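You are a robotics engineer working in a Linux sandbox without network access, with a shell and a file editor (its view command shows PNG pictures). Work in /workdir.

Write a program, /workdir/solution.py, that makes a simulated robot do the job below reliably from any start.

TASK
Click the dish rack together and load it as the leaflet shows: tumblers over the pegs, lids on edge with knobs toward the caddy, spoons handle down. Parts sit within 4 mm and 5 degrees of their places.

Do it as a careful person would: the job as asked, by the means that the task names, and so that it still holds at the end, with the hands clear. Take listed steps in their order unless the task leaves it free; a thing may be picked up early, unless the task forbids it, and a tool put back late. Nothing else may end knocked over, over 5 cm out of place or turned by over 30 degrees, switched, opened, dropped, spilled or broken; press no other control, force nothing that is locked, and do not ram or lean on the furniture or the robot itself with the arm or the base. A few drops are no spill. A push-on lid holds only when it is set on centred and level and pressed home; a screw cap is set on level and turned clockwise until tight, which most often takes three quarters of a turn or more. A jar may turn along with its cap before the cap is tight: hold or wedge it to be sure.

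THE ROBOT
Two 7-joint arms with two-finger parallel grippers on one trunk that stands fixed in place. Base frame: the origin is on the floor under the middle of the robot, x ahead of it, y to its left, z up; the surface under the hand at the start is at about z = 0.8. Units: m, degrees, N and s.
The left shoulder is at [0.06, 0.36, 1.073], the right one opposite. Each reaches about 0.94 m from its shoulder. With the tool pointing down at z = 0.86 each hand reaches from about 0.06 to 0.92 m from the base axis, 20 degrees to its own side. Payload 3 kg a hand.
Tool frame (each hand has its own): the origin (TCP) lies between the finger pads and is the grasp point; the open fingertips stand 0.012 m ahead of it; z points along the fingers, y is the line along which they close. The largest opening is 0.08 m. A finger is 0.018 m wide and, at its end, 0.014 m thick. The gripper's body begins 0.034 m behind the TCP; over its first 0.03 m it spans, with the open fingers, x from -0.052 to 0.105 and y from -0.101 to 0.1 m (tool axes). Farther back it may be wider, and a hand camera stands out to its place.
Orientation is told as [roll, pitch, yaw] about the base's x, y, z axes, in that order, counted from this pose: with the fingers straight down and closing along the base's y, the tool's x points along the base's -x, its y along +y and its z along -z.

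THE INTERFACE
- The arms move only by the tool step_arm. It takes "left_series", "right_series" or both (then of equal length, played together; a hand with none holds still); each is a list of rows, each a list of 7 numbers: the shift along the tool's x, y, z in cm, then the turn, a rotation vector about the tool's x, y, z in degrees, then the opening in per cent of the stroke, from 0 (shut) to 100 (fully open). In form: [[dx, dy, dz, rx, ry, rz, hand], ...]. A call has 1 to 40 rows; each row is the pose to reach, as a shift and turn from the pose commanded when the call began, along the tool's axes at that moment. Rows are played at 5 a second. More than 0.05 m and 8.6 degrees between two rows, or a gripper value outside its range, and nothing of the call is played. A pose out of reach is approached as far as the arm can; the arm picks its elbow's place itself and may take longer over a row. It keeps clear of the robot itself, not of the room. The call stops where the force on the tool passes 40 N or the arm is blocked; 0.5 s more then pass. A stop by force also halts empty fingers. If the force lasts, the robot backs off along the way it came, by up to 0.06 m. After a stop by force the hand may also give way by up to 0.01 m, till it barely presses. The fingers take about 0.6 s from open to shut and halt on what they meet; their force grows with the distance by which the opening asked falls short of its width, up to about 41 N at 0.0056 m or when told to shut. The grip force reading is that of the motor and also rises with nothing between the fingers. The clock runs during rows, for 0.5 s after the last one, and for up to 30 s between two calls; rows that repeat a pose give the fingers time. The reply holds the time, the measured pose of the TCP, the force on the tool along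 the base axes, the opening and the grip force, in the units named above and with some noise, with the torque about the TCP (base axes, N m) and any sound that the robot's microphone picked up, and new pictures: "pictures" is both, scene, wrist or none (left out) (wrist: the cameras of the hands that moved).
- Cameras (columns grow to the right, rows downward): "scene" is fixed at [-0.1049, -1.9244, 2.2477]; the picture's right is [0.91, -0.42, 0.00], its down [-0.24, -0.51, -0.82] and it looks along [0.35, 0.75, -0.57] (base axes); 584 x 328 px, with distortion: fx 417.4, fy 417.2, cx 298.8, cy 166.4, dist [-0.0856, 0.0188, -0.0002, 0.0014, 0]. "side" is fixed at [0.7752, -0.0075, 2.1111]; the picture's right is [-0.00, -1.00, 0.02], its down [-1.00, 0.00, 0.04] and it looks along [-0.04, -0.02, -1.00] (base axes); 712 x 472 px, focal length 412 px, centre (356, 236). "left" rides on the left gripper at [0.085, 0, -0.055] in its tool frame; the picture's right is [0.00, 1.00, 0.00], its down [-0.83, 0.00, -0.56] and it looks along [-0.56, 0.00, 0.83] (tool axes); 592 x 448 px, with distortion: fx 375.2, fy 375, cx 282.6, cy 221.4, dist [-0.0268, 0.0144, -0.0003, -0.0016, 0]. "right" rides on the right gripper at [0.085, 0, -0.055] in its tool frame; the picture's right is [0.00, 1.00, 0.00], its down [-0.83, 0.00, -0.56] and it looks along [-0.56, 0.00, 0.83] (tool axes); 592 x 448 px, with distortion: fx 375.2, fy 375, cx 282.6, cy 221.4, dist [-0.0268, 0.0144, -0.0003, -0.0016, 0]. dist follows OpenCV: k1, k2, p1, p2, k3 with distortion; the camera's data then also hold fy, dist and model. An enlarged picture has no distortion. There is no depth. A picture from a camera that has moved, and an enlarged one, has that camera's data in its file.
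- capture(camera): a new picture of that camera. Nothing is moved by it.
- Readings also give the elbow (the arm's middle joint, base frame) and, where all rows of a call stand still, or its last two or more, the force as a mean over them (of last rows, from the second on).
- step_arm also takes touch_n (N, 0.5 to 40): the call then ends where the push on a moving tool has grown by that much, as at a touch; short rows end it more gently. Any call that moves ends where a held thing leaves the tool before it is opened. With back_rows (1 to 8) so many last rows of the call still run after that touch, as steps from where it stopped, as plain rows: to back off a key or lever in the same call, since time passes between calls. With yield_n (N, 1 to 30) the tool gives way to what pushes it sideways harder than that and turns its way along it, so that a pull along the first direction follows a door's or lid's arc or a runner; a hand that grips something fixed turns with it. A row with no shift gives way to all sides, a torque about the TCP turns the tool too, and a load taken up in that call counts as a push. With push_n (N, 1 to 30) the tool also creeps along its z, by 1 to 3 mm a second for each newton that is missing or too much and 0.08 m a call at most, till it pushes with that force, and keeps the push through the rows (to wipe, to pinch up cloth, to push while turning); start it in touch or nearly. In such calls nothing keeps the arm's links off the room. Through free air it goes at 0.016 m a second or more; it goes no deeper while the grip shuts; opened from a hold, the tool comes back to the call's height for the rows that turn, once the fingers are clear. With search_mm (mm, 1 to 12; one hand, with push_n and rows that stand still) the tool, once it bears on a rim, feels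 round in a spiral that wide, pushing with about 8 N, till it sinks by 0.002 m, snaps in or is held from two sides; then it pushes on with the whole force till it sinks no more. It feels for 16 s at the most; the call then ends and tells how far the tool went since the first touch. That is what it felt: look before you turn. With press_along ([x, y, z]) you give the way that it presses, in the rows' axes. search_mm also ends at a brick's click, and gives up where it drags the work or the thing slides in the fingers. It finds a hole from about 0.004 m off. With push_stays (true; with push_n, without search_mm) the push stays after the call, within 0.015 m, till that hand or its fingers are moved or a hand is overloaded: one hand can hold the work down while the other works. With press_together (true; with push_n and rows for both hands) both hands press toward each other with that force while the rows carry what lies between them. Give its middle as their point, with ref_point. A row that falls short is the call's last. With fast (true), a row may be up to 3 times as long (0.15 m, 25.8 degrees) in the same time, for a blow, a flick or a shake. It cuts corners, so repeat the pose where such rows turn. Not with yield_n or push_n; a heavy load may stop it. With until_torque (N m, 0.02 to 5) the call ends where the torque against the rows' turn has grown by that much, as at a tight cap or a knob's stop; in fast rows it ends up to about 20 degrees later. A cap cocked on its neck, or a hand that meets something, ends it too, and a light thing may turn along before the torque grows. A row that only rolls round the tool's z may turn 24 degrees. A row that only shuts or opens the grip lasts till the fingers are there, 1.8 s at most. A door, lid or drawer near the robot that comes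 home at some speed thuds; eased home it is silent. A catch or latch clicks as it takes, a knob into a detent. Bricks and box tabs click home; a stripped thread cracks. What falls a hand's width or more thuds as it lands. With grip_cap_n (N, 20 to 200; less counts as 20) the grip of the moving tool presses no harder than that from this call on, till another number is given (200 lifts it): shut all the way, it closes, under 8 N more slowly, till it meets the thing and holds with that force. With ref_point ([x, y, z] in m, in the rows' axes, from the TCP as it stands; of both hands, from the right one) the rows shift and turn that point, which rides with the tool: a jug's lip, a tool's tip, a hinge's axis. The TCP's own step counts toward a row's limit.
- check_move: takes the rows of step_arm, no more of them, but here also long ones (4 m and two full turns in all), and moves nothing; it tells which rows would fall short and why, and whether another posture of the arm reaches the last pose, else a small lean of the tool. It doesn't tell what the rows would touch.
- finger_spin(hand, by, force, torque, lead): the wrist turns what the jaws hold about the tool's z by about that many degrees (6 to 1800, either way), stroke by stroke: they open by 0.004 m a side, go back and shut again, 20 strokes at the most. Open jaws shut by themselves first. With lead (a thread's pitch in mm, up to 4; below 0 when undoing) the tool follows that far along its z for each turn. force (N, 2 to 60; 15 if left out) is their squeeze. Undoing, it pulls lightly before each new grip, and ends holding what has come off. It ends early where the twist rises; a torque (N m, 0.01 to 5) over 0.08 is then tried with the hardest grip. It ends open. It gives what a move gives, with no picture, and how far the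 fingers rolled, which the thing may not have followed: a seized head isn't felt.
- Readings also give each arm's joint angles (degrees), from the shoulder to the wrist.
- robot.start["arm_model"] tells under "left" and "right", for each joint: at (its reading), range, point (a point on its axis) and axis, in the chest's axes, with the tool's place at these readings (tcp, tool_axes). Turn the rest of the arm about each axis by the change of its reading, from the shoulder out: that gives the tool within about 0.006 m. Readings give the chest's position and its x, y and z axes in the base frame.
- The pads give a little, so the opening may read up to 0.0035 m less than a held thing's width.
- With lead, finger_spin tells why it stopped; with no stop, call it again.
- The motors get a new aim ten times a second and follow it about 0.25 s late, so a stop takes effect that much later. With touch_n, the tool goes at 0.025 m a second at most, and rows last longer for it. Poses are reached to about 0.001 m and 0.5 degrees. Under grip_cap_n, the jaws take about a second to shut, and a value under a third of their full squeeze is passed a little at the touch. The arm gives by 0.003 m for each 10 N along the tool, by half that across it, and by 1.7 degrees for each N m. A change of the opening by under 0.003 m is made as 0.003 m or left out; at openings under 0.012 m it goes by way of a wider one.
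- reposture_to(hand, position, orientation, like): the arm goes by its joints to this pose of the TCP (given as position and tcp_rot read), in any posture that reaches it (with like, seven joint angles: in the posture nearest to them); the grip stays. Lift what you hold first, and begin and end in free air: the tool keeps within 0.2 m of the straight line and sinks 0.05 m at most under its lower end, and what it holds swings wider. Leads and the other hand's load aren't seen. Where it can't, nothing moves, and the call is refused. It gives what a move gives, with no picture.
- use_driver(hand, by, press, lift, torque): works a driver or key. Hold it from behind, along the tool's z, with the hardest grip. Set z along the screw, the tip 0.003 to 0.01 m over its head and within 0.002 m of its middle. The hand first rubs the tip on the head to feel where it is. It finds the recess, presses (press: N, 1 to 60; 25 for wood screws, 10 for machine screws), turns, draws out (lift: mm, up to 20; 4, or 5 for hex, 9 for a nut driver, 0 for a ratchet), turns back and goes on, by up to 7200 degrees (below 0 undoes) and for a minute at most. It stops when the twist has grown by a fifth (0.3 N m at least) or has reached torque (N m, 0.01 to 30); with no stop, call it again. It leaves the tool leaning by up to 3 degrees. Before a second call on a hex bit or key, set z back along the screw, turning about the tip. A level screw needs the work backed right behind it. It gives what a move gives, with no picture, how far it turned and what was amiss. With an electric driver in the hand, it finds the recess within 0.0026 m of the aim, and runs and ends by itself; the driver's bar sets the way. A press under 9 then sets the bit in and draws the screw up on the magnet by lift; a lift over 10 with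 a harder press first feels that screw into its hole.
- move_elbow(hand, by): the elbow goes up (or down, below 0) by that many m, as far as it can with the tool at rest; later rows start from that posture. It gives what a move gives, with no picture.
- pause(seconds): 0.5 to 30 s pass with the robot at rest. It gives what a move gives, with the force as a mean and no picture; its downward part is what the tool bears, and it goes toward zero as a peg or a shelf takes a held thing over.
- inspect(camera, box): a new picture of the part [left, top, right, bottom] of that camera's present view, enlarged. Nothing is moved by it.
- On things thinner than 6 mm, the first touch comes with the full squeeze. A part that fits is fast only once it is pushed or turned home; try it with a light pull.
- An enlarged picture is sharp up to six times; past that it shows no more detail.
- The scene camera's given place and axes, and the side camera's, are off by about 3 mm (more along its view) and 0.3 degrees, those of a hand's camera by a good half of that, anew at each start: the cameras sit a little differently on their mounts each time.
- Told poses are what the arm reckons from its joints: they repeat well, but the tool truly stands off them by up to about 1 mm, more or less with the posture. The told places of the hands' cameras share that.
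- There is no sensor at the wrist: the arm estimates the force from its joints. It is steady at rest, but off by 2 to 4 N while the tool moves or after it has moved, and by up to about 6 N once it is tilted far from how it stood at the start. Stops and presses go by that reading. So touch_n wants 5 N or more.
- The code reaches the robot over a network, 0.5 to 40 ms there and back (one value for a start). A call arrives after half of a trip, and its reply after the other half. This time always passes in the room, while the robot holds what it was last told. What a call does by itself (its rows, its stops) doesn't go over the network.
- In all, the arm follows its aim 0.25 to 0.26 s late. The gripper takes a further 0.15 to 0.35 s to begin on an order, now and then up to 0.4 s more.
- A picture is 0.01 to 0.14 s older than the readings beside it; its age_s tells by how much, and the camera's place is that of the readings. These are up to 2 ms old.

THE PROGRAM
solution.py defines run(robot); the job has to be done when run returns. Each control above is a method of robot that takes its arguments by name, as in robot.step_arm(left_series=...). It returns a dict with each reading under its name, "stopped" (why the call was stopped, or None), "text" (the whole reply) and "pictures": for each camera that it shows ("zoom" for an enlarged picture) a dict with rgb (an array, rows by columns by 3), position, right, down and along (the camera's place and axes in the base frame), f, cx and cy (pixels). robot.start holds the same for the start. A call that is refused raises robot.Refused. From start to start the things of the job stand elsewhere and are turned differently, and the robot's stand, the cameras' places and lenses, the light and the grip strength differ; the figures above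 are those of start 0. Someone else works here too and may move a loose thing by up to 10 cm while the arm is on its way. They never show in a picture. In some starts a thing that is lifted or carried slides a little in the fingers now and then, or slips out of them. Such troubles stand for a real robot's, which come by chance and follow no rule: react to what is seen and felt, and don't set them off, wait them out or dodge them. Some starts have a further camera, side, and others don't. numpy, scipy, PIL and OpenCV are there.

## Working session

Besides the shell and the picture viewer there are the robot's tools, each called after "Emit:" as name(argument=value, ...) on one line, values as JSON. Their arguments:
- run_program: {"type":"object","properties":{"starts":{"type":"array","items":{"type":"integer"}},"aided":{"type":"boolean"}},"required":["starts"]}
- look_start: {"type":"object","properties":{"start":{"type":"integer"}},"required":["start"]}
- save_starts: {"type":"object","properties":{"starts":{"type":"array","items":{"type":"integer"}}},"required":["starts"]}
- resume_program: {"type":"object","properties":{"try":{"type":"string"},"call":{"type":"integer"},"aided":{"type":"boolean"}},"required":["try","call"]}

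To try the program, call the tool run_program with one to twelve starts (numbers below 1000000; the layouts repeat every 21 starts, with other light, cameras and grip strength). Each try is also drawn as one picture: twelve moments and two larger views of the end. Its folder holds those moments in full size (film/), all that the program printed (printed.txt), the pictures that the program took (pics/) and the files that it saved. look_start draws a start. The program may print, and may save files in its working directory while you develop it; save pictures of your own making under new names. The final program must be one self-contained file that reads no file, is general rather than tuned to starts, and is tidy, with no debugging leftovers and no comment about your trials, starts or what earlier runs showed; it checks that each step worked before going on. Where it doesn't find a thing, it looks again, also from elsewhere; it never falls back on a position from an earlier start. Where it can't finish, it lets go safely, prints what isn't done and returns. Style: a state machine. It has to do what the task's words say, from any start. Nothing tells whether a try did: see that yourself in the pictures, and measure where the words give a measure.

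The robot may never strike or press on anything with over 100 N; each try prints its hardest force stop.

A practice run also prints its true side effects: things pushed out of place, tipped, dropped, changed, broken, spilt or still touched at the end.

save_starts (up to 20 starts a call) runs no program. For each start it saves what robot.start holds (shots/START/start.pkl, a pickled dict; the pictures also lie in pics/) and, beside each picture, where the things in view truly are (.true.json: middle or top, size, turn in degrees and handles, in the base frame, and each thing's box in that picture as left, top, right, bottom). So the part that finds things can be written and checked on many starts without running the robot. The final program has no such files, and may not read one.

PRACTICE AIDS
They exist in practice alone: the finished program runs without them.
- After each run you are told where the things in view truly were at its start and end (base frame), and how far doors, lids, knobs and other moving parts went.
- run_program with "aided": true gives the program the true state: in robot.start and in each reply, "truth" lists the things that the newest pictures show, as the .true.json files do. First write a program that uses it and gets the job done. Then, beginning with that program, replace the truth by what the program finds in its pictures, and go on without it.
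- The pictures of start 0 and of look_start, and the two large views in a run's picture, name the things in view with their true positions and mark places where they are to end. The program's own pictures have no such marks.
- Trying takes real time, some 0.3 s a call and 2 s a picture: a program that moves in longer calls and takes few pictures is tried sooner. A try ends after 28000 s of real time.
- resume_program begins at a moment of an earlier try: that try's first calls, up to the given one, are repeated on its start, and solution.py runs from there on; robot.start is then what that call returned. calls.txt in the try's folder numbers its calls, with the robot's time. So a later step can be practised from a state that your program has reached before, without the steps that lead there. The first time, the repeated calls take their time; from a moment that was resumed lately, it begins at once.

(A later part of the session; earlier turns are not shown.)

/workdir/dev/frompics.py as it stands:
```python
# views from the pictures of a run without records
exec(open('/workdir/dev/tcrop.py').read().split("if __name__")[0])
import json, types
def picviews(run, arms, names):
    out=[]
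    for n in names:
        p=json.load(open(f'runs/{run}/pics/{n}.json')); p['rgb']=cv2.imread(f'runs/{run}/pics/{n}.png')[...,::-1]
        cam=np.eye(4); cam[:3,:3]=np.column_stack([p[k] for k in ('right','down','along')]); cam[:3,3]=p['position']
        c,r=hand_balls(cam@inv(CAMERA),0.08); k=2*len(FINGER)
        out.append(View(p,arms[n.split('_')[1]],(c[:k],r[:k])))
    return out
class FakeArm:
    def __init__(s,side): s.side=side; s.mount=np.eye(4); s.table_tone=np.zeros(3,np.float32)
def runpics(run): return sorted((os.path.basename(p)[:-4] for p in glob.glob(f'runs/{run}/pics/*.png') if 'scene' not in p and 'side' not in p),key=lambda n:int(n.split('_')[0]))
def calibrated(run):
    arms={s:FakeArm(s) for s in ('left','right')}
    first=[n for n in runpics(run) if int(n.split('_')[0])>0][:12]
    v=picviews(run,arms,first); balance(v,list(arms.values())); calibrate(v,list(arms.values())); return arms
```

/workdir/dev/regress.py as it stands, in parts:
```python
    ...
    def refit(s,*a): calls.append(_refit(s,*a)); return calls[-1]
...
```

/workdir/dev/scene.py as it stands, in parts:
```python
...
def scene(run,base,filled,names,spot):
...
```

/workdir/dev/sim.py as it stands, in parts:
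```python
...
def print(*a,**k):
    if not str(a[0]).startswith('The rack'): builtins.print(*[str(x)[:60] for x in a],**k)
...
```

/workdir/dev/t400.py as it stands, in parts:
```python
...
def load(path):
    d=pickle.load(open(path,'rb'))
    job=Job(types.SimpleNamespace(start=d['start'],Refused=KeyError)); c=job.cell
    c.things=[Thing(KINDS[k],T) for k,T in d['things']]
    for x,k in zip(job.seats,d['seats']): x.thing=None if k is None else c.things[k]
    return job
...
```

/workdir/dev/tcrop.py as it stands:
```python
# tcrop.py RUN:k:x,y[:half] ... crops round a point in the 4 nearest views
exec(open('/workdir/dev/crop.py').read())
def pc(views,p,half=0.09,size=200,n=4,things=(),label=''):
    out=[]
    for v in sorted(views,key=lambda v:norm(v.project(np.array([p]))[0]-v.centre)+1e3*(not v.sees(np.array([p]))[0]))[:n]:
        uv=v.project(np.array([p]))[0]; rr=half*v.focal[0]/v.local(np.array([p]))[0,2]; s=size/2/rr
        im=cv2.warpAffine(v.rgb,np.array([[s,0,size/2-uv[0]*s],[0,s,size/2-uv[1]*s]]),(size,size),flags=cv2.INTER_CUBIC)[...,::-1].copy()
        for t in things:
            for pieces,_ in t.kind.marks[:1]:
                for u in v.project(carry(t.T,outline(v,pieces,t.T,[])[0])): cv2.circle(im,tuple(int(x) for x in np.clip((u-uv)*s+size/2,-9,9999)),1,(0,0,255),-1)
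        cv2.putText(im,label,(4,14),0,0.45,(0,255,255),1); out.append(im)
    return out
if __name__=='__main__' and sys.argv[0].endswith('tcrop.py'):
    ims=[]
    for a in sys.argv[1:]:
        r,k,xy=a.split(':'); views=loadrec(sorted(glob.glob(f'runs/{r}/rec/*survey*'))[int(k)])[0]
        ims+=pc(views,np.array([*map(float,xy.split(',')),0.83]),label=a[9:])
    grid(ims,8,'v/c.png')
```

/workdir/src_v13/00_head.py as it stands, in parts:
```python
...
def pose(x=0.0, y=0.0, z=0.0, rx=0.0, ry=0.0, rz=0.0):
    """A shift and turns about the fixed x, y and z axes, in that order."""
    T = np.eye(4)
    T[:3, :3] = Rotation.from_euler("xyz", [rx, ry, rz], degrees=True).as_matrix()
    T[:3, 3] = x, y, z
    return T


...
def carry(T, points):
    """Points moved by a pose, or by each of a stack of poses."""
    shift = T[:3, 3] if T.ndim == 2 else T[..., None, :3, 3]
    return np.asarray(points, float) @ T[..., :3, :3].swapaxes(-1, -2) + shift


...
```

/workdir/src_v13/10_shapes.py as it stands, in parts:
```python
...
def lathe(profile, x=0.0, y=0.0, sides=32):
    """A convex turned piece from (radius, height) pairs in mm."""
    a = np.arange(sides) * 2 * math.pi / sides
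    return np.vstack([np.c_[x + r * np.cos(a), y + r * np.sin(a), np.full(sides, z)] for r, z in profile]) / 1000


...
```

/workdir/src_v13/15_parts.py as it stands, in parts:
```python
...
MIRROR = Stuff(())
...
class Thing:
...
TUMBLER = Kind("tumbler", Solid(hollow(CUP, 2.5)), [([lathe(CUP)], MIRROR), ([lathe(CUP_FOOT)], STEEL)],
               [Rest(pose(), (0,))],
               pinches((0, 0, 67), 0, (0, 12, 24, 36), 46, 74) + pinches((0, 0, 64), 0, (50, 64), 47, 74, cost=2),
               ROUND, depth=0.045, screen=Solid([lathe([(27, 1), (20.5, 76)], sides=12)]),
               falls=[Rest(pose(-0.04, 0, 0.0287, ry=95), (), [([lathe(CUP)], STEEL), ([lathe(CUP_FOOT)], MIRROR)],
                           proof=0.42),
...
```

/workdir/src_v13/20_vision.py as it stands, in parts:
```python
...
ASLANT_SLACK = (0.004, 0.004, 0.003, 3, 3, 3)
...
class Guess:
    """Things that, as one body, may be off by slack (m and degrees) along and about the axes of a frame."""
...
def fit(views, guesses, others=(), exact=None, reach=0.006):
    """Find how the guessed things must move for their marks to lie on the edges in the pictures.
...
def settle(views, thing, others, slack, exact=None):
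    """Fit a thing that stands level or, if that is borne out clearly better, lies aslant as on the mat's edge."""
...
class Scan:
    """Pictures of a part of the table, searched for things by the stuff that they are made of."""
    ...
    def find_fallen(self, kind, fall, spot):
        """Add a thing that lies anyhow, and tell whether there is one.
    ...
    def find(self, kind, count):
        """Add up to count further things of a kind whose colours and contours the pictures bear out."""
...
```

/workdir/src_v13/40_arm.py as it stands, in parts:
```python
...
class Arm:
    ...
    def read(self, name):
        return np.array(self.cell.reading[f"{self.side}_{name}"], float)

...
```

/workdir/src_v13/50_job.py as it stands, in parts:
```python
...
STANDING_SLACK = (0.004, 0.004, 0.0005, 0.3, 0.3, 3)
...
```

View /workdir/v/c.png

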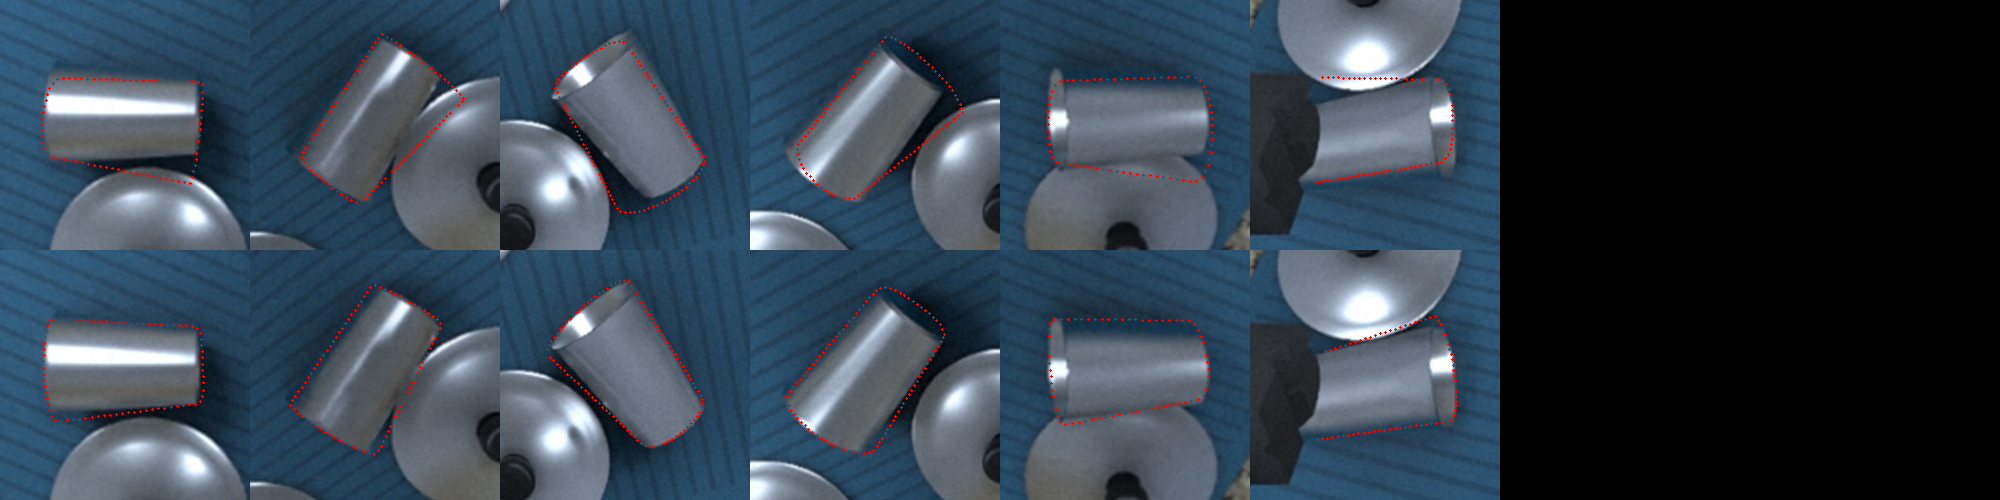

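```bash
cd /workdir && cat dev/regress.py; cat > dev/t423.py <<'E'
exec(open('/workdir/dev/scene.py').read())
run='060_start347'; names=runpics(run); arms=calibrated(run)
things=[Thing(KINDS[k],T) for k,T in pickle.load(open('/tmp/t347.pkl','rb'))]
tb=things.pop()
fall=TUMBLER.falls[0]; M0=list(fall.marks)
MOUTH=([lathe([(28.8,0),(28.7,1)])],MIRROR)
sets={'s1':(410,439,()),'s2':(455,484,('444_right','447_left')),'s3':(491,519,()),'s4':(526,555,()),'s5':(571,600,('560_right','563_left')),'s7':(653,682,('642_right','645_left')),'s8':(697,726,('686_right','689_left'))}
right=pose(0.609,-0.491,0.804,rz=115)@fall.T
for key,(a,b,close) in sets.items():
    far=picviews(run,arms,[n for n in names if a<=int(n.split('_')[0])<=b])
    for label,views,marks in (('far',far,M0),('far+mouth',far,M0+[MOUTH]),('close',far+picviews(run,arms,close),M0),('close+mouth',far+picviews(run,arms,close),M0+[MOUTH])):
        if 'close' in label and not close: continue
        fall.marks=marks; sc=Scan(views,things); o=[]
        for T in (right,tb.T):
            p,l,t=sc.refit(TUMBLER,fall,T); o.append('%.2f %d (%.0f) %s'%(p,l,(p-.25)*l,np.round(t.T[:3,2],2)))
        print(key,label,' | '.join(o))
fall.marks=M0
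good=Scan(far,things).refit(TUMBLER,fall,right)[2]
for pair in (('444_right','447_left'),('560_right','563_left'),('810_right','813_left'),('817_right',)):
    vs=picviews(run,arms,pair)
    for views in (vs[:1],vs):
        m=settle(views,good,things,STANDING_SLACK,views[0]); print(pair,len(views),'%.2f %.2f'%(m.support,m.weakest),R1(carry(m.move,good.middle)))
E
time python dev/t423.py
```

```text
# regress.py part/of [cases]: redo the surveys that followed a trouble
exec(open('/workdir/dev/tcrop.py').read().split("if __name__")[0])
import re, types
def cases():
    out=[]
    for d in sorted(glob.glob('runs/0[345]*')):
        r=os.path.basename(d)
        if int(r[:3])<31 or not os.path.exists(d+'/log.txt'): continue
        log=open(d+'/log.txt').read(); paths=sorted(glob.glob(d+'/rec/*survey*')); last=None
        for k,p in enumerate(paths):
            n=int(p[-15:-11]); j=log.find(f'  #{n-1} ')
            if j<0 or 'STATE recover' not in log[:j]: continue
            i=log.rindex('STATE recover',0,j); msg=log[:i].splitlines()[-1]
            if i!=last and ('left the hand' in msg or 'TROUBLE' not in msg or 'missed' in msg or "isn't seen" in msg): out.append(f'{r}:{k}')
            last=i
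    return out
def redo(r,k):
    path=sorted(glob.glob(f'runs/{r}/rec/*survey*'))[int(k)]; n=int(path[-15:-11]); views,_,known,_=loadrec(path); t=time.time()
    d=pickle.load(open([p for p in sorted(glob.glob(f'runs/{r}/rec/state*')) if int(p[-8:-4])<=n][-1],'rb'))
    log=open(f'runs/{r}/log.txt').read(); j=log.index(f'  #{n-1} '); i=log.rindex('STATE recover',0,j); name=log[i+14:log.index('\n',i)]
    spot=np.array(eval(re.findall(r'p=(\[.*?\])',log[:i])[-1])[:2])
    job=Job.__new__(Job); job.seats=leaflet(); job.cell=types.SimpleNamespace(things=[Thing(KINDS[k_],T) for k_,T in d['things']],arms=[])
    for x,k_ in zip(job.seats,d['seats']): x.thing=None if k_ is None else job.cell.things[k_]
    if not job.find(STAND): job.cell.things.append(Thing(STAND, job.find(MAT)[0].T @ pose(0.29, 0.34)))
    at=[s.name for s in job.seats].index(name); Job.seat=property(lambda s: next((x for x in s.seats[at:] if not x.thing),None))
    old=[(x.kind,x.middle) for x in job.cell.things]; seat=job.seat
    job.tour=lambda: views; job.surveys=1; job.in_doubt=True; job.last_seen=spot; notes=[]
    if seat.carrier:
        ms=[fit(views,[Guess([Thing(seat.kind,seat.T@l)],ASLANT_SLACK)],job.rack,reach=0.01)[0].support for l in seat.leans]; notes.append('seat=%.2f'%max(ms))
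    calls=[]; _refit=Scan.refit; _ff=Scan.find_fallen
    def refit(s,*a): calls.append(_refit(s,*a)); return calls[-1]
    def ff(s,kind,*a):
        n=len(calls); ok=_ff(s,kind,*a)
        if len(calls)>n: notes.append('<'+(' '.join('%.2f/%d%s'%(c[0],c[1],'*'*(c[2] is s.known[-1])) for c in [max(calls[-8:-2],key=lambda c:c[0]),*calls[-2:]]) if ok else '%.2f'%max(c[0] for c in calls[n:]))+'>')
        return ok
    Scan.refit,Scan.find_fallen=refit,ff
    try: job.survey()
    finally: Scan.refit,Scan.find_fallen=_refit,_ff
    new=[x for x in job.cell.things if not any(kd is x.kind and norm(m-x.middle)<0.005 for kd,m in old)]
    truth=[np.array(o['middle']) for v in views for o in getattr(v,'truth',[]) if 'middle' in o]
    err=lambda x: 1000*min([norm(m-x.middle) for m in truth],default=9)
    print(f'{r}:{k}',name,'%.0fs'%(time.time()-t),*notes,'FILLED' if seat.thing else '',*[f"{x.kind.name} {R1(x.middle)} z{R1(x.T[:3,2],1)};" for x in new],*['MISSING '+kind.name for kind in SEARCH_ORDER if job.missing(kind)],flush=True)
    pickle.dump([(t.kind.name,t.T) for t in job.cell.things],open(f'sv/new_{r}_{k}.pkl','wb'))
    pickle.dump([im for x in new[:1] for im in pc(views,x.middle,half=max(0.09,norm(x.kind.solid.high-x.kind.solid.low)*0.7),n=2,things=[x],label=f'{r[:3]}.{r[9:]}:{k}')],open(f'/tmp/rs_{r}_{k}.pkl','wb'))
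if sys.argv[1]=='list': print(len(cases()),*cases())
elif sys.argv[1]=='show': grid([im for a in sys.argv[2:] for im in pickle.load(open('/tmp/rs_%s_%s.pkl'%tuple(a.split(':')),'rb'))],8,'v/c.png')
else:
    a,b=map(int,sys.argv[1].split('/'))
    for c in ([c for c in cases() if any(c.startswith(p) for p in sys.argv[2:])] if sys.argv[2:] else cases())[a::b]:
        try: redo(*c.split(':'))
        except Exception as e: import traceback; print(c,'ERROR',traceback.format_exc()[-300:],flush=True)
s1 far 0.42 607 (101) [-0.43  0.9  -0.1 ] | 0.44 633 (121) [ 0.32 -0.95  0.08]
s1 far+mouth 0.44 799 (149) [-0.43  0.9  -0.08] | 0.40 743 (109) [ 0.34 -0.93  0.1 ]
s2 far 0.33 694 (53) [-0.44  0.89 -0.1 ] | 0.42 683 (114) [ 0.34 -0.94  0.09]
s2 far+mouth 0.33 848 (70) [-0.44  0.89 -0.09] | 0.00 790 (-198) [ 0.4  -0.9   0.17]
s2 close 0.56 1036 (326) [-0.38  0.91 -0.13] | 0.30 1040 (52) [ 0.31 -0.94  0.13]
s2 close+mouth 0.59 1281 (431) [-0.39  0.92 -0.1 ] | 0.00 1210 (-302) [ 0.31 -0.93  0.22]
s3 far 0.40 586 (86) [-0.44  0.89 -0.1 ] | 0.40 599 (93) [ 0.42 -0.91  0.07]
s3 far+mouth 0.43 758 (136) [-0.43  0.9  -0.1 ] | 0.38 712 (96) [ 0.4  -0.92  0.07]
s4 far 0.42 590 (100) [-0.41  0.91 -0.1 ] | 0.45 607 (119) [ 0.4  -0.91  0.1 ]
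s4 far+mouth 0.46 774 (160) [-0.42  0.9  -0.08] | 0.42 718 (123) [ 0.4  -0.9   0.15]
s5 far 0.30 678 (36) [-0.45  0.88 -0.12] | 0.37 615 (75) [ 0.37 -0.92  0.1 ]
s5 far+mouth 0.35 835 (84) [-0.44  0.89 -0.13] | 0.36 793 (86) [ 0.36 -0.92  0.16]
s5 close 0.51 1028 (267) [-0.39  0.91 -0.15] | 0.30 1010 (55) [ 0.29 -0.95  0.13]
s5 close+mouth 0.58 1292 (431) [-0.39  0.92 -0.09] | 0.31 1201 (68) [ 0.32 -0.94  0.13]
s7 far 0.38 590 (78) [-0.39  0.92 -0.09] | 0.43 603 (109) [ 0.41 -0.91  0.11]
s7 far+mouth 0.44 760 (146) [-0.4   0.91 -0.08] | 0.45 727 (142) [ 0.42 -0.9   0.14]
s7 close 0.36 915 (102) [-0.44  0.89 -0.13] | 0.36 914 (100) [ 0.38 -0.92  0.11]
s7 close+mouth 0.41 1184 (195) [-0.43  0.9  -0.1 ] | 0.32 1139 (80) [ 0.37 -0.92  0.14]
s8 far 0.35 684 (68) [-0.43  0.89 -0.13] | 0.39 610 (83) [ 0.39 -0.92  0.09]
s8 far+mouth 0.36 815 (93) [-0.44  0.89 -0.11] | 0.00 785 (-196) [ 0.41 -0.9   0.18]
s8 close 0.45 1036 (206) [-0.44  0.88 -0.17] | 0.34 1021 (95) [ 0.26 -0.95  0.17]
s8 close+mouth 0.46 1266 (264) [-0.43  0.9  -0.13] | 0.00 1190 (-298) [ 0.35 -0.92  0.19]
('444_right', '447_left') 1 0.25 0.21 [619.7 -488.0 822.9]
('444_right', '447_left') 2 0.21 0.19 [619.6 -488.1 822.9]
('560_right', '563_left') 1 0.33 0.31 [619.8 -488.9 822.9]
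('560_right', '563_left') 2 0.24 0.19 [619.8 -489.0 822.9]
('810_right', '813_left') 1 0.26 0.22 [619.2 -488.7 822.9]
('810_right', '813_left') 2 0.21 0.18 [618.9 -488.8 823.0]
('817_right',) 1 0.22 0.20 [619.2 -489.3 822.9]
('817_right',) 1 0.22 0.20 [619.2 -489.3 822.9]
real	0m41.883s
user	1m12.374s
sys	0m0.364s
```

```bash
cd /workdir && cat > dev/t424.py <<'E'
exec(open('/workdir/dev/scene.py').read())
run='060_start347'; names=runpics(run); arms=calibrated(run)
things=[Thing(KINDS[k],T) for k,T in pickle.load(open('/tmp/t347.pkl','rb'))]
tb=things.pop()
fall=TUMBLER.falls[0]; M0=list(fall.marks)
MOUTH=([lathe([(28.8,0),(28.7,1)])],MIRROR)
fall.marks=M0+[MOUTH]
sets={'s1':(410,439,(),('444_right','447_left')),'s2':(455,484,('444_right','447_left'),('560_right','563_left')),'s2f':(455,484,(),('560_right','563_left')),
's4':(526,555,(),('560_right','563_left')),'s5':(571,600,('560_right','563_left'),('642_right','645_left')),'s7':(653,682,('642_right','645_left'),('686_right','689_left')),'s8':(697,726,('686_right','689_left'),('766_right','769_left'))}
for key,(a,b,close,nxt) in sets.items():
    views=picviews(run,arms,[n for n in names if a<=int(n.split('_')[0])<=b]+list(close))
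    sc=Scan(views,things)
    if not sc.find_fallen(TUMBLER,fall,np.array([0.62,-0.45])): print(key,'not found'); continue
    t=sc.known[-1]; print(key,R1(t.middle),np.round(t.T[:3,2],2))
    vs=picviews(run,arms,nxt)
    for views in (vs[:1],vs):
        m=settle(views,t,things,STANDING_SLACK,views[0]); print('    ',len(views),'%.2f %.2f'%(m.support,m.weakest),R1(carry(m.move,t.middle)),end='')
        lk=Thing(replace(TUMBLER,marks=fall.marks),t.T)
        m=settle(views,lk,things,STANDING_SLACK,views[0]); print('  | mouth %.2f %.2f'%(m.support,m.weakest),R1(carry(m.move,t.middle)),end='')
        m,=fit(views,[Guess([lk],ASLANT_SLACK)],things,views[0],reach=0.012); print('  | wide %.2f %.2f'%(m.support,m.weakest),R1(carry(m.move,t.middle)))
E
time python dev/t424.py
```

```text
s1 not found
s2 [604.9 -494.1 828.3] [-0.39  0.92 -0.1 ]
     1 0.71 0.57 [604.7 -494.4 828.2]  | mouth 0.73 0.57 [604.7 -494.3 828.2]  | wide 0.56 0.40 [608.1 -492.7 826.3]
     2 0.61 0.51 [604.7 -494.4 828.4]  | mouth 0.64 0.52 [604.7 -494.3 828.4]  | wide 0.52 0.39 [608.1 -493.1 828.5]
s2f [604.9 -494.2 827.7] [-0.39  0.92 -0.1 ]
     1 0.72 0.59 [604.7 -494.3 827.6]  | mouth 0.74 0.59 [604.7 -494.3 827.6]  | wide 0.56 0.41 [608.0 -492.7 826.2]
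     2 0.63 0.53 [604.7 -494.3 827.9]  | mouth 0.64 0.53 [604.7 -494.3 827.9]  | wide 0.52 0.40 [608.1 -493.2 828.4]
s4 [610.3 -491.5 828.1] [-0.42  0.91 -0.07]
     1 0.48 0.41 [608.2 -492.2 828.0]  | mouth 0.54 0.41 [608.2 -492.1 827.9]  | wide 0.59 0.42 [608.0 -492.4 825.9]
     2 0.45 0.40 [608.1 -492.4 828.1]  | mouth 0.49 0.39 [608.2 -492.2 828.2]  | wide 0.55 0.43 [608.1 -493.0 828.6]
s5 [604.7 -493.9 828.5] [-0.39  0.92 -0.09]
     1 0.41 0.31 [607.5 -492.5 828.3]  | mouth 0.46 0.30 [607.5 -492.4 828.3]  | wide 0.51 0.30 [607.4 -492.3 826.2]
     2 0.62 0.50 [604.0 -494.1 828.5]  | mouth 0.65 0.50 [604.0 -494.1 828.5]  | wide 0.49 0.37 [607.5 -492.8 829.1]
s7 not found
s8 [606.2 -493.9 828.6] [-0.43  0.9  -0.13]
     1 0.49 0.42 [607.6 -493.3 828.5]  | mouth 0.50 0.42 [607.6 -493.5 828.6]  | wide 0.58 0.43 [607.1 -492.6 826.1]
     2 0.43 0.36 [607.4 -493.5 828.6]  | mouth 0.45 0.39 [607.5 -493.5 828.7]  | wide 0.48 0.42 [607.6 -493.5 828.9]
real	4m23.929s
user	7m55.625s
sys	0m0.399s
```

```bash
cd /workdir && cat mk.sh dev/sub.py; python - <<'E'
import glob,os
out=[]
for d in sorted(glob.glob('runs/0[345]*')):
    r=os.path.basename(d)
    if int(r[:3])<31 or not os.path.exists(d+'/log.txt'): continue
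    log=open(d+'/log.txt').read(); paths=sorted(glob.glob(d+'/rec/*survey*')); last=None
    for k,p in enumerate(paths):
        n=int(p[-15:-11]); j=log.find(f'  #{n-1} ')
        if j<0 or 'STATE recover' not in log[:j]: continue
        i=log.rindex('STATE recover',0,j); msg=log[:i].splitlines()[-1]; name=log[i+14:log.index('\n',i)]
        if 'tumbler' in name: print(f'{r}:{k}',name,'|',msg[:90], 'first' if i!=last else '')
        last=i
E
grep -l "tumbler has left" runs/0[456]*/printed.txt
```

```text
#!/bin/bash
cat src/*.py "$@" > solution.py
def sub(path, a, b):
    s=open(path).read(); assert s.count(a)==1, (path,s.count(a),a); open(path,'w').write(s.replace(a,b))
def between(path, a, b, new):
    s=open(path).read(); i=s.index(a); j=s.index(b,i); open(path,'w').write(s[:i]+new+s[j:])
H,S,P,V,K,A,J=['/workdir/src/'+x for x in ('00_head.py','10_shapes.py','15_parts.py','20_vision.py','30_kin.py','40_arm.py','50_job.py')]
031_start0:1 tumbler 2 | TROUBLE the tumbler has left the hand first
031_start0:2 tumbler 2 | TROUBLE the tumbler has left the hand 
031_start0:3 tumbler 6 | TROUBLE no arm can bring a tumbler to its seat first
031_start1:1 tumbler 1 | TROUBLE the jaws missed the tumbler first
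031_start1:2 tumbler 5 | TROUBLE the tumbler has left the hand first
031_start26:1 tumbler 1 | TROUBLE the hand met something on its way to the tumbler first
031_start31:1 tumbler 2 | TROUBLE the tumbler is no longer where it was first
031_start31:2 tumbler 6 | TROUBLE the tumbler has left the hand first
031_start7:2 tumbler 1 | TROUBLE the tumbler has left the hand first
031_start7:3 tumbler 6 | TROUBLE no arm can bring a tumbler to its seat first
031_start7:4 tumbler 6 | TROUBLE no arm can bring a tumbler to its seat first
031_start7:5 tumbler 6 | TROUBLE no arm can bring a tumbler to its seat first
031_start7:6 tumbler 6 | TROUBLE no arm can bring a tumbler to its seat first
031_start7:7 tumbler 6 | TROUBLE no arm can bring a tumbler to its seat first
031_start7:8 tumbler 6 | TROUBLE no arm can bring a tumbler to its seat first
038_start0:1 tumbler 3 |   #174 t=249.4 r step p=[0.7423, -0.2039, 1.0942] r=[-0.1, 36.0, 94.0] F=[0.4, 1.0, -1.7]  first
038_start0:2 tumbler 4 |   #291 t=470.6 r step p=[0.5931, -0.1901, 1.093] r=[0.0, -23.8, 53.4] F=[-1.4, 0.2, -2.0]  first
038_start0:3 tumbler 4 | TROUBLE the tumbler has left the hand first
038_start0:4 tumbler 4 | TROUBLE the tumbler has left the hand 
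038_start0:5 tumbler 4 | TROUBLE the tumbler has left the hand 
038_start0:6 tumbler 6 |   #540 t=893.1 r step p=[0.7047, -0.1039, 1.096] r=[-0.2, 35.7, 116.0] F=[-1.0, 1.3, -0.6] first
038_start0:7 tumbler 6 |   #540 t=893.1 r step p=[0.7047, -0.1039, 1.096] r=[-0.2, 35.7, 116.0] F=[-1.0, 1.3, -0.6] 
038_start1:1 tumbler 1 |   #127 t=192.7 r step p=[0.6903, -0.1972, 1.1366] r=[0.0, -23.6, 94.8] F=[1.1, 1.0, -0.9]  first
038_start1:2 tumbler 1 |   #127 t=192.7 r step p=[0.6903, -0.1972, 1.1366] r=[0.0, -23.6, 94.8] F=[1.1, 1.0, -0.9]  
038_start1:3 tumbler 2 | TROUBLE the tumbler has left the hand first
038_start1:4 tumbler 2 | TROUBLE the tumbler has left the hand 
038_start1:5 tumbler 2 | TROUBLE the tumbler has left the hand 
038_start1:6 tumbler 3 | TROUBLE the tumbler is no longer where it was first
038_start1:7 tumbler 3 | TROUBLE the tumbler is no longer where it was 
038_start10:1 tumbler 1 |   #126 t=190.1 r step p=[0.6719, -0.1982, 1.0937] r=[-0.1, -23.8, 98.0] F=[0.0, -1.9, 1.4] first
038_start10:2 tumbler 5 |   #285 t=435.8 r step p=[0.7112, -0.0622, 1.0079] r=[0.2, 0.1, 48.9] F=[1.5, -0.5, 0.8] w= first
038_start10:3 tumbler 5 | TROUBLE the tumbler isn't seen where it should be first
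038_start10:4 tumbler 6 |   #430 t=697.2 r step p=[0.7187, -0.193, 1.1113] r=[4.7, 10.5, -74.0] F=[0.4, -1.0, 0.6] w first
038_start10:5 tumbler 6 |   #430 t=697.2 r step p=[0.7187, -0.193, 1.1113] r=[4.7, 10.5, -74.0] F=[0.4, -1.0, 0.6] w 
038_start10:6 tumbler 6 |   #430 t=697.2 r step p=[0.7187, -0.193, 1.1113] r=[4.7, 10.5, -74.0] F=[0.4, -1.0, 0.6] w 
038_start10:7 tumbler 6 |   #430 t=697.2 r step p=[0.7187, -0.193, 1.1113] r=[4.7, 10.5, -74.0] F=[0.4, -1.0, 0.6] w 
038_start11:1 tumbler 1 |   #125 t=185.5 r step p=[0.809, 0.0001, 1.0085] r=[-0.4, -23.8, 74.8] F=[0.1, -0.9, 0.3] w first
038_start11:2 tumbler 1 |   #125 t=185.5 r step p=[0.809, 0.0001, 1.0085] r=[-0.4, -23.8, 74.8] F=[0.1, -0.9, 0.3] w 
038_start11:3 tumbler 2 |   #245 t=426.8 r step p=[0.8072, -0.0987, 1.0083] r=[0.0, -12.1, 60.1] F=[0.6, -0.4, -0.4] first
038_start11:4 tumbler 2 |   #245 t=426.8 r step p=[0.8072, -0.0987, 1.0083] r=[0.0, -12.1, 60.1] F=[0.6, -0.4, -0.4] 
038_start11:5 tumbler 2 |   #245 t=426.8 r step p=[0.8072, -0.0987, 1.0083] r=[0.0, -12.1, 60.1] F=[0.6, -0.4, -0.4] 
038_start11:6 tumbler 2 | TROUBLE the rack is no longer where it was first
038_start11:7 tumbler 2 | TROUBLE the hand met something on its way to the tumbler first
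038_start2:1 tumbler 4 |   #198 t=276.2 r step p=[0.5856, -0.2263, 1.0039] r=[-0.1, -11.1, 118.9] F=[-0.1, 1.9, -0. first
038_start2:2 tumbler 4 |   #198 t=276.2 r step p=[0.5856, -0.2263, 1.0039] r=[-0.1, -11.1, 118.9] F=[-0.1, 1.9, -0. 
038_start2:3 tumbler 5 |   #315 t=492.3 r step p=[0.646, -0.2022, 1.0949] r=[-0.2, 12.8, 109.2] F=[0.0, -0.2, 1.4]  first
038_start2:4 tumbler 5 |   #315 t=492.3 r step p=[0.646, -0.2022, 1.0949] r=[-0.2, 12.8, 109.2] F=[0.0, -0.2, 1.4]  
038_start2:5 tumbler 5 |   #315 t=492.3 r step p=[0.646, -0.2022, 1.0949] r=[-0.2, 12.8, 109.2] F=[0.0, -0.2, 1.4]  
038_start2:6 tumbler 5 |   #315 t=492.3 r step p=[0.646, -0.2022, 1.0949] r=[-0.2, 12.8, 109.2] F=[0.0, -0.2, 1.4]  
038_start2:7 tumbler 5 |   #315 t=492.3 r step p=[0.646, -0.2022, 1.0949] r=[-0.2, 12.8, 109.2] F=[0.0, -0.2, 1.4]  
038_start3:1 tumbler 1 | TROUBLE the tumbler is no longer where it was first
038_start3:2 tumbler 1 |   #167 t=250.8 r step p=[0.7573, -0.0928, 1.0065] r=[-0.1, -24.1, 84.8] F=[0.0, 0.5, -0.1] first
038_start3:3 tumbler 5 |   #324 t=498.7 r step p=[0.7129, -0.0987, 1.0076] r=[-0.3, 0.0, 44.4] F=[-0.5, 0.3, 0.6] w first
038_start3:4 tumbler 6 |   #418 t=657.1 r step p=[0.6482, -0.3041, 1.0938] r=[0.0, 36.3, 90.1] F=[0.0, -1.0, 1.1] w first
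038_start4:1 tumbler 2 |   #150 t=213.8 r step p=[0.6419, -0.2914, 1.0922] r=[0.4, 24.0, 89.6] F=[0.1, -0.8, -0.8]  first
038_start4:2 tumbler 2 | TROUBLE the tumbler has slid too far in the fingers first
038_start4:3 tumbler 3 |   #312 t=487.9 r step p=[0.8229, -0.2074, 1.008] r=[0.0, 36.0, 123.1] F=[-0.2, -1.7, -2.1] first
038_start4:4 tumbler 4 |   #360 t=581.9 r step p=[0.6584, -0.1513, 1.0065] r=[0.1, -11.9, 59.3] F=[0.9, -1.1, 0.7]  first
038_start4:5 tumbler 5 | TROUBLE the tumbler is no longer where it was first
038_start5:1 tumbler 2 |   #153 t=225.4 r step p=[0.8094, -0.0475, 1.0084] r=[-0.1, 23.9, 150.0] F=[-0.5, 0.7, -0.1 first
038_start5:2 tumbler 3 |   #230 t=363.9 r step p=[0.7471, -0.2463, 1.0957] r=[-0.2, 36.2, 97.4] F=[-0.3, -0.1, 1.3] first
038_start5:3 tumbler 3 |   #230 t=363.9 r step p=[0.7471, -0.2463, 1.0957] r=[-0.2, 36.2, 97.4] F=[-0.3, -0.1, 1.3] 
038_start5:4 tumbler 3 |   #230 t=363.9 r step p=[0.7471, -0.2463, 1.0957] r=[-0.2, 36.2, 97.4] F=[-0.3, -0.1, 1.3] 
038_start5:5 tumbler 3 |   #230 t=363.9 r step p=[0.7471, -0.2463, 1.0957] r=[-0.2, 36.2, 97.4] F=[-0.3, -0.1, 1.3] 
038_start5:6 tumbler 3 |   #230 t=363.9 r step p=[0.7471, -0.2463, 1.0957] r=[-0.2, 36.2, 97.4] F=[-0.3, -0.1, 1.3] 
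038_start5:7 tumbler 3 |   #230 t=363.9 r step p=[0.7471, -0.2463, 1.0957] r=[-0.2, 36.2, 97.4] F=[-0.3, -0.1, 1.3] 
038_start6:2 tumbler 1 | TROUBLE the tumbler has left the hand first
038_start6:3 tumbler 1 |   #228 t=365.6 r step p=[0.6886, -0.2427, 1.0918] r=[0.2, -23.5, 121.2] F=[0.2, 1.5, 0.4]  first
038_start6:4 tumbler 2 |   #326 t=534.0 r step p=[0.8159, -0.0994, 1.0519] r=[-0.1, 24.0, 150.2] F=[-0.6, 1.2, 1.5] first
038_start6:5 tumbler 6 |   #476 t=772.1 r step p=[0.5189, -0.5636, 1.0025] r=[-0.2, 0.7, -108.1] F=[-0.3, 2.3, -0.2 first
038_start7:1 tumbler 1 | TROUBLE the tumbler has left the hand first
038_start7:2 tumbler 1 | TROUBLE the tumbler has left the hand 
038_start7:3 tumbler 2 |   #235 t=390.3 r step p=[0.8177, -0.0805, 1.0082] r=[0.0, 24.3, 142.8] F=[-1.7, -1.0, -1.2 first
038_start7:4 tumbler 2 |   #235 t=390.3 r step p=[0.8177, -0.0805, 1.0082] r=[0.0, 24.3, 142.8] F=[-1.7, -1.0, -1.2 
038_start7:5 tumbler 2 |   #235 t=390.3 r step p=[0.8177, -0.0805, 1.0082] r=[0.0, 24.3, 142.8] F=[-1.7, -1.0, -1.2 
038_start7:6 tumbler 3 |   #385 t=686.4 r step p=[0.7401, -0.2632, 1.0926] r=[0.1, 36.0, 106.6] F=[-0.5, -0.9, -1.2 first
038_start7:7 tumbler 3 |   #385 t=686.4 r step p=[0.7401, -0.2632, 1.0926] r=[0.1, 36.0, 106.6] F=[-0.5, -0.9, -1.2 
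038_start8:1 tumbler 3 |   #176 t=260.2 r step p=[0.8108, -0.1898, 1.141] r=[-0.3, 36.1, 120.0] F=[1.7, -1.0, 1.5]  first
038_start8:2 tumbler 4 |   #250 t=389.1 r step p=[0.7127, 0.0128, 1.0078] r=[0.0, -12.0, 60.7] F=[2.6, -0.7, 1.8] w first
038_start8:3 tumbler 4 | TROUBLE the tumbler has left the hand first
038_start8:4 tumbler 4 | TROUBLE the tumbler has left the hand 
038_start8:5 tumbler 4 | TROUBLE the tumbler has left the hand 
038_start8:6 tumbler 5 |   #457 t=786.4 r step p=[0.6525, -0.2133, 1.0926] r=[0.3, 12.3, 109.3] F=[2.0, -0.5, 0.4]  first
038_start8:7 tumbler 5 |   #457 t=786.4 r step p=[0.6525, -0.2133, 1.0926] r=[0.3, 12.3, 109.3] F=[2.0, -0.5, 0.4]  
038_start9:1 tumbler 1 |   #123 t=182.0 r step p=[0.6952, -0.1964, 1.1364] r=[0.3, -24.0, 95.7] F=[0.6, 0.7, -2.6]  first
038_start9:2 tumbler 3 |   #238 t=362.0 r step p=[0.7498, -0.2709, 1.0959] r=[-0.3, 35.9, 96.9] F=[-0.8, -1.2, 0.4] first
038_start9:3 tumbler 5 |   #357 t=558.2 r step p=[0.6837, -0.2171, 1.0939] r=[0.0, 0.2, 38.0] F=[-0.1, -0.1, 0.5] w first
038_start9:4 tumbler 5 | TROUBLE the tumbler has left the hand first
040_start210:2 tumbler 3 | TROUBLE the tumbler is no longer where it was first
040_start210:3 tumbler 3 | TROUBLE the tumbler has left the hand first
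040_start217:1 tumbler 1 | TROUBLE the tumbler has left the hand first
040_start217:2 tumbler 6 | TROUBLE the tumbler has slid too far in the fingers first
040_start217:3 tumbler 6 | TROUBLE the tumbler has slid too far in the fingers first
040_start219:1 tumbler 3 | TROUBLE the tumbler has left the hand first
040_start222:1 tumbler 1 | TROUBLE the tumbler is no longer where it was first
040_start222:2 tumbler 4 | TROUBLE the tumbler has left the hand first
040_start225:1 tumbler 2 | TROUBLE the tumbler is no longer where it was first
040_start227:1 tumbler 6 | TROUBLE the tumbler is no longer where it was first
040_start227:2 tumbler 6 | TROUBLE the tumbler has left the hand first
040_start227:3 tumbler 6 | TROUBLE the tumbler is no longer where it was first
040_start227:4 tumbler 6 | TROUBLE the tumbler is no longer where it was 
040_start227:5 tumbler 6 | TROUBLE the tumbler is no longer where it was 
040_start227:6 tumbler 6 | TROUBLE the tumbler is no longer where it was 
040_start227:7 tumbler 6 | TROUBLE the tumbler is no longer where it was 
040_start227:8 tumbler 6 | TROUBLE the tumbler is no longer where it was 
040_start227:9 tumbler 6 | TROUBLE the tumbler is no longer where it was 
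040_start227:10 tumbler 6 | TROUBLE the tumbler is no longer where it was 
040_start227:11 tumbler 6 | TROUBLE the tumbler is no longer where it was 
040_start227:12 tumbler 6 | TROUBLE the tumbler is no longer where it was 
040_start227:13 tumbler 6 | TROUBLE the tumbler is no longer where it was 
040_start227:14 tumbler 6 | TROUBLE the tumbler is no longer where it was 
040_start227:15 tumbler 6 | TROUBLE the tumbler is no longer where it was 
040_start227:16 tumbler 6 | TROUBLE the tumbler is no longer where it was 
040_start227:17 tumbler 6 | TROUBLE the tumbler is no longer where it was 
042_start0:3 tumbler 3 |   #278 t=516.1 r step p=[0.7957, -0.1223, 0.9405] r=[0.1, 36.1, 116.4] F=[-0.2, 3.1, -0.5] first
042_start1:1 tumbler 2 | TROUBLE the tumbler has left the hand first
042_start1:2 tumbler 3 |   #232 t=340.8 r step p=[0.8017, -0.1734, 0.9391] r=[0.2, 36.0, 116.0] F=[1.0, -1.8, 1.0]  first
042_start1:3 tumbler 3 | TROUBLE the tumbler doesn't go into its seat first
042_start1:4 tumbler 3 | TROUBLE no arm can bring a tumbler to its seat first
042_start12:1 tumbler 6 |   #259 t=360.9 r step p=[0.7151, -0.149, 0.9557] r=[-0.2, 35.8, 120.2] F=[-0.8, -0.2, -0.3 first
042_start13:1 tumbler 5 |   #231 t=334.9 r step p=[0.7163, -0.0231, 0.9521] r=[0.0, 12.2, 134.9] F=[0.2, 0.2, 0.8] w first
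042_start14:1 tumbler 1 |   #127 t=182.9 r step p=[0.8131, -0.0188, 0.9385] r=[-0.2, -24.0, 75.1] F=[-1.1, -1.4, 1.0 first
042_start14:2 tumbler 3 | TROUBLE the tumbler is no longer where it was first
042_start15:1 tumbler 2 |   #153 t=219.7 r step p=[0.8041, -0.1407, 0.9361] r=[-0.2, 24.0, 134.9] F=[-1.4, -1.3, 1.0 first
042_start16:1 tumbler 1 | TROUBLE the tumbler is no longer where it was first
042_start16:2 tumbler 1 |   #169 t=247.8 r step p=[0.8135, -0.0085, 0.9352] r=[0.3, -23.9, 74.8] F=[1.0, -1.8, -0.3] first
042_start16:3 tumbler 1 | TROUBLE the tumbler has slid too far in the fingers first
042_start16:4 tumbler 1 | TROUBLE the tumbler has slid too far in the fingers 
042_start16:5 tumbler 2 | TROUBLE the tumbler has left the hand first
042_start17:1 tumbler 1 |   #134 t=197.1 r step p=[0.8014, 0.0088, 0.9581] r=[0.1, -24.1, 75.4] F=[0.2, 0.5, -0.4] w first
042_start18:1 tumbler 5 |   #227 t=317.1 r step p=[0.7253, -0.1057, 0.9425] r=[-0.1, -0.2, 45.5] F=[-0.8, -0.6, -0.6 first
042_start19:1 tumbler 1 |   #129 t=188.9 r step p=[0.823, 0.0161, 0.9458] r=[0.0, -35.8, 59.8] F=[0.0, 0.8, -0.1] w= first
042_start19:2 tumbler 4 | TROUBLE the tumbler has left the hand first
042_start2:1 tumbler 5 |   #231 t=321.3 r step p=[0.7141, -0.0795, 0.9404] r=[0.1, 0.0, 45.2] F=[-0.5, 0.9, 1.0] w= first
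042_start20:1 tumbler 2 |   #153 t=223.6 r step p=[0.8106, -0.085, 0.9567] r=[0.2, 24.1, 135.1] F=[0.7, 1.0, 2.1] w= first
042_start20:2 tumbler 2 | TROUBLE no arm can bring a tumbler to its seat first
042_start20:3 tumbler 2 | TROUBLE no arm can bring a tumbler to its seat first
042_start20:4 tumbler 2 | TROUBLE no arm can bring a tumbler to its seat first
042_start20:5 tumbler 3 | TROUBLE no arm can bring a tumbler to its seat first
042_start20:6 tumbler 3 | TROUBLE no arm can bring a tumbler to its seat first
042_start20:7 tumbler 3 | TROUBLE no arm can bring a tumbler to its seat first
042_start20:8 tumbler 3 | TROUBLE no arm can bring a tumbler to its seat first
042_start20:9 tumbler 6 | TROUBLE the tumbler is no longer where it was first
runs/040_start210/printed.txt
runs/040_start217/printed.txt
runs/040_start219/printed.txt
runs/040_start222/printed.txt
runs/040_start227/printed.txt
runs/041_start294/printed.txt
runs/041_start296/printed.txt
runs/041_start300/printed.txt
runs/041_start304/printed.txt
runs/042_start1/printed.txt
runs/042_start16/printed.txt
runs/042_start19/printed.txt
runs/043_start307/printed.txt
runs/043_start312/printed.txt
runs/043_start316/printed.txt
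runs/045_start322/printed.txt
runs/047_start332/printed.txt
runs/047_start337/printed.txt
runs/060_start347/printed.txt
runs/060_start351/printed.txt
```

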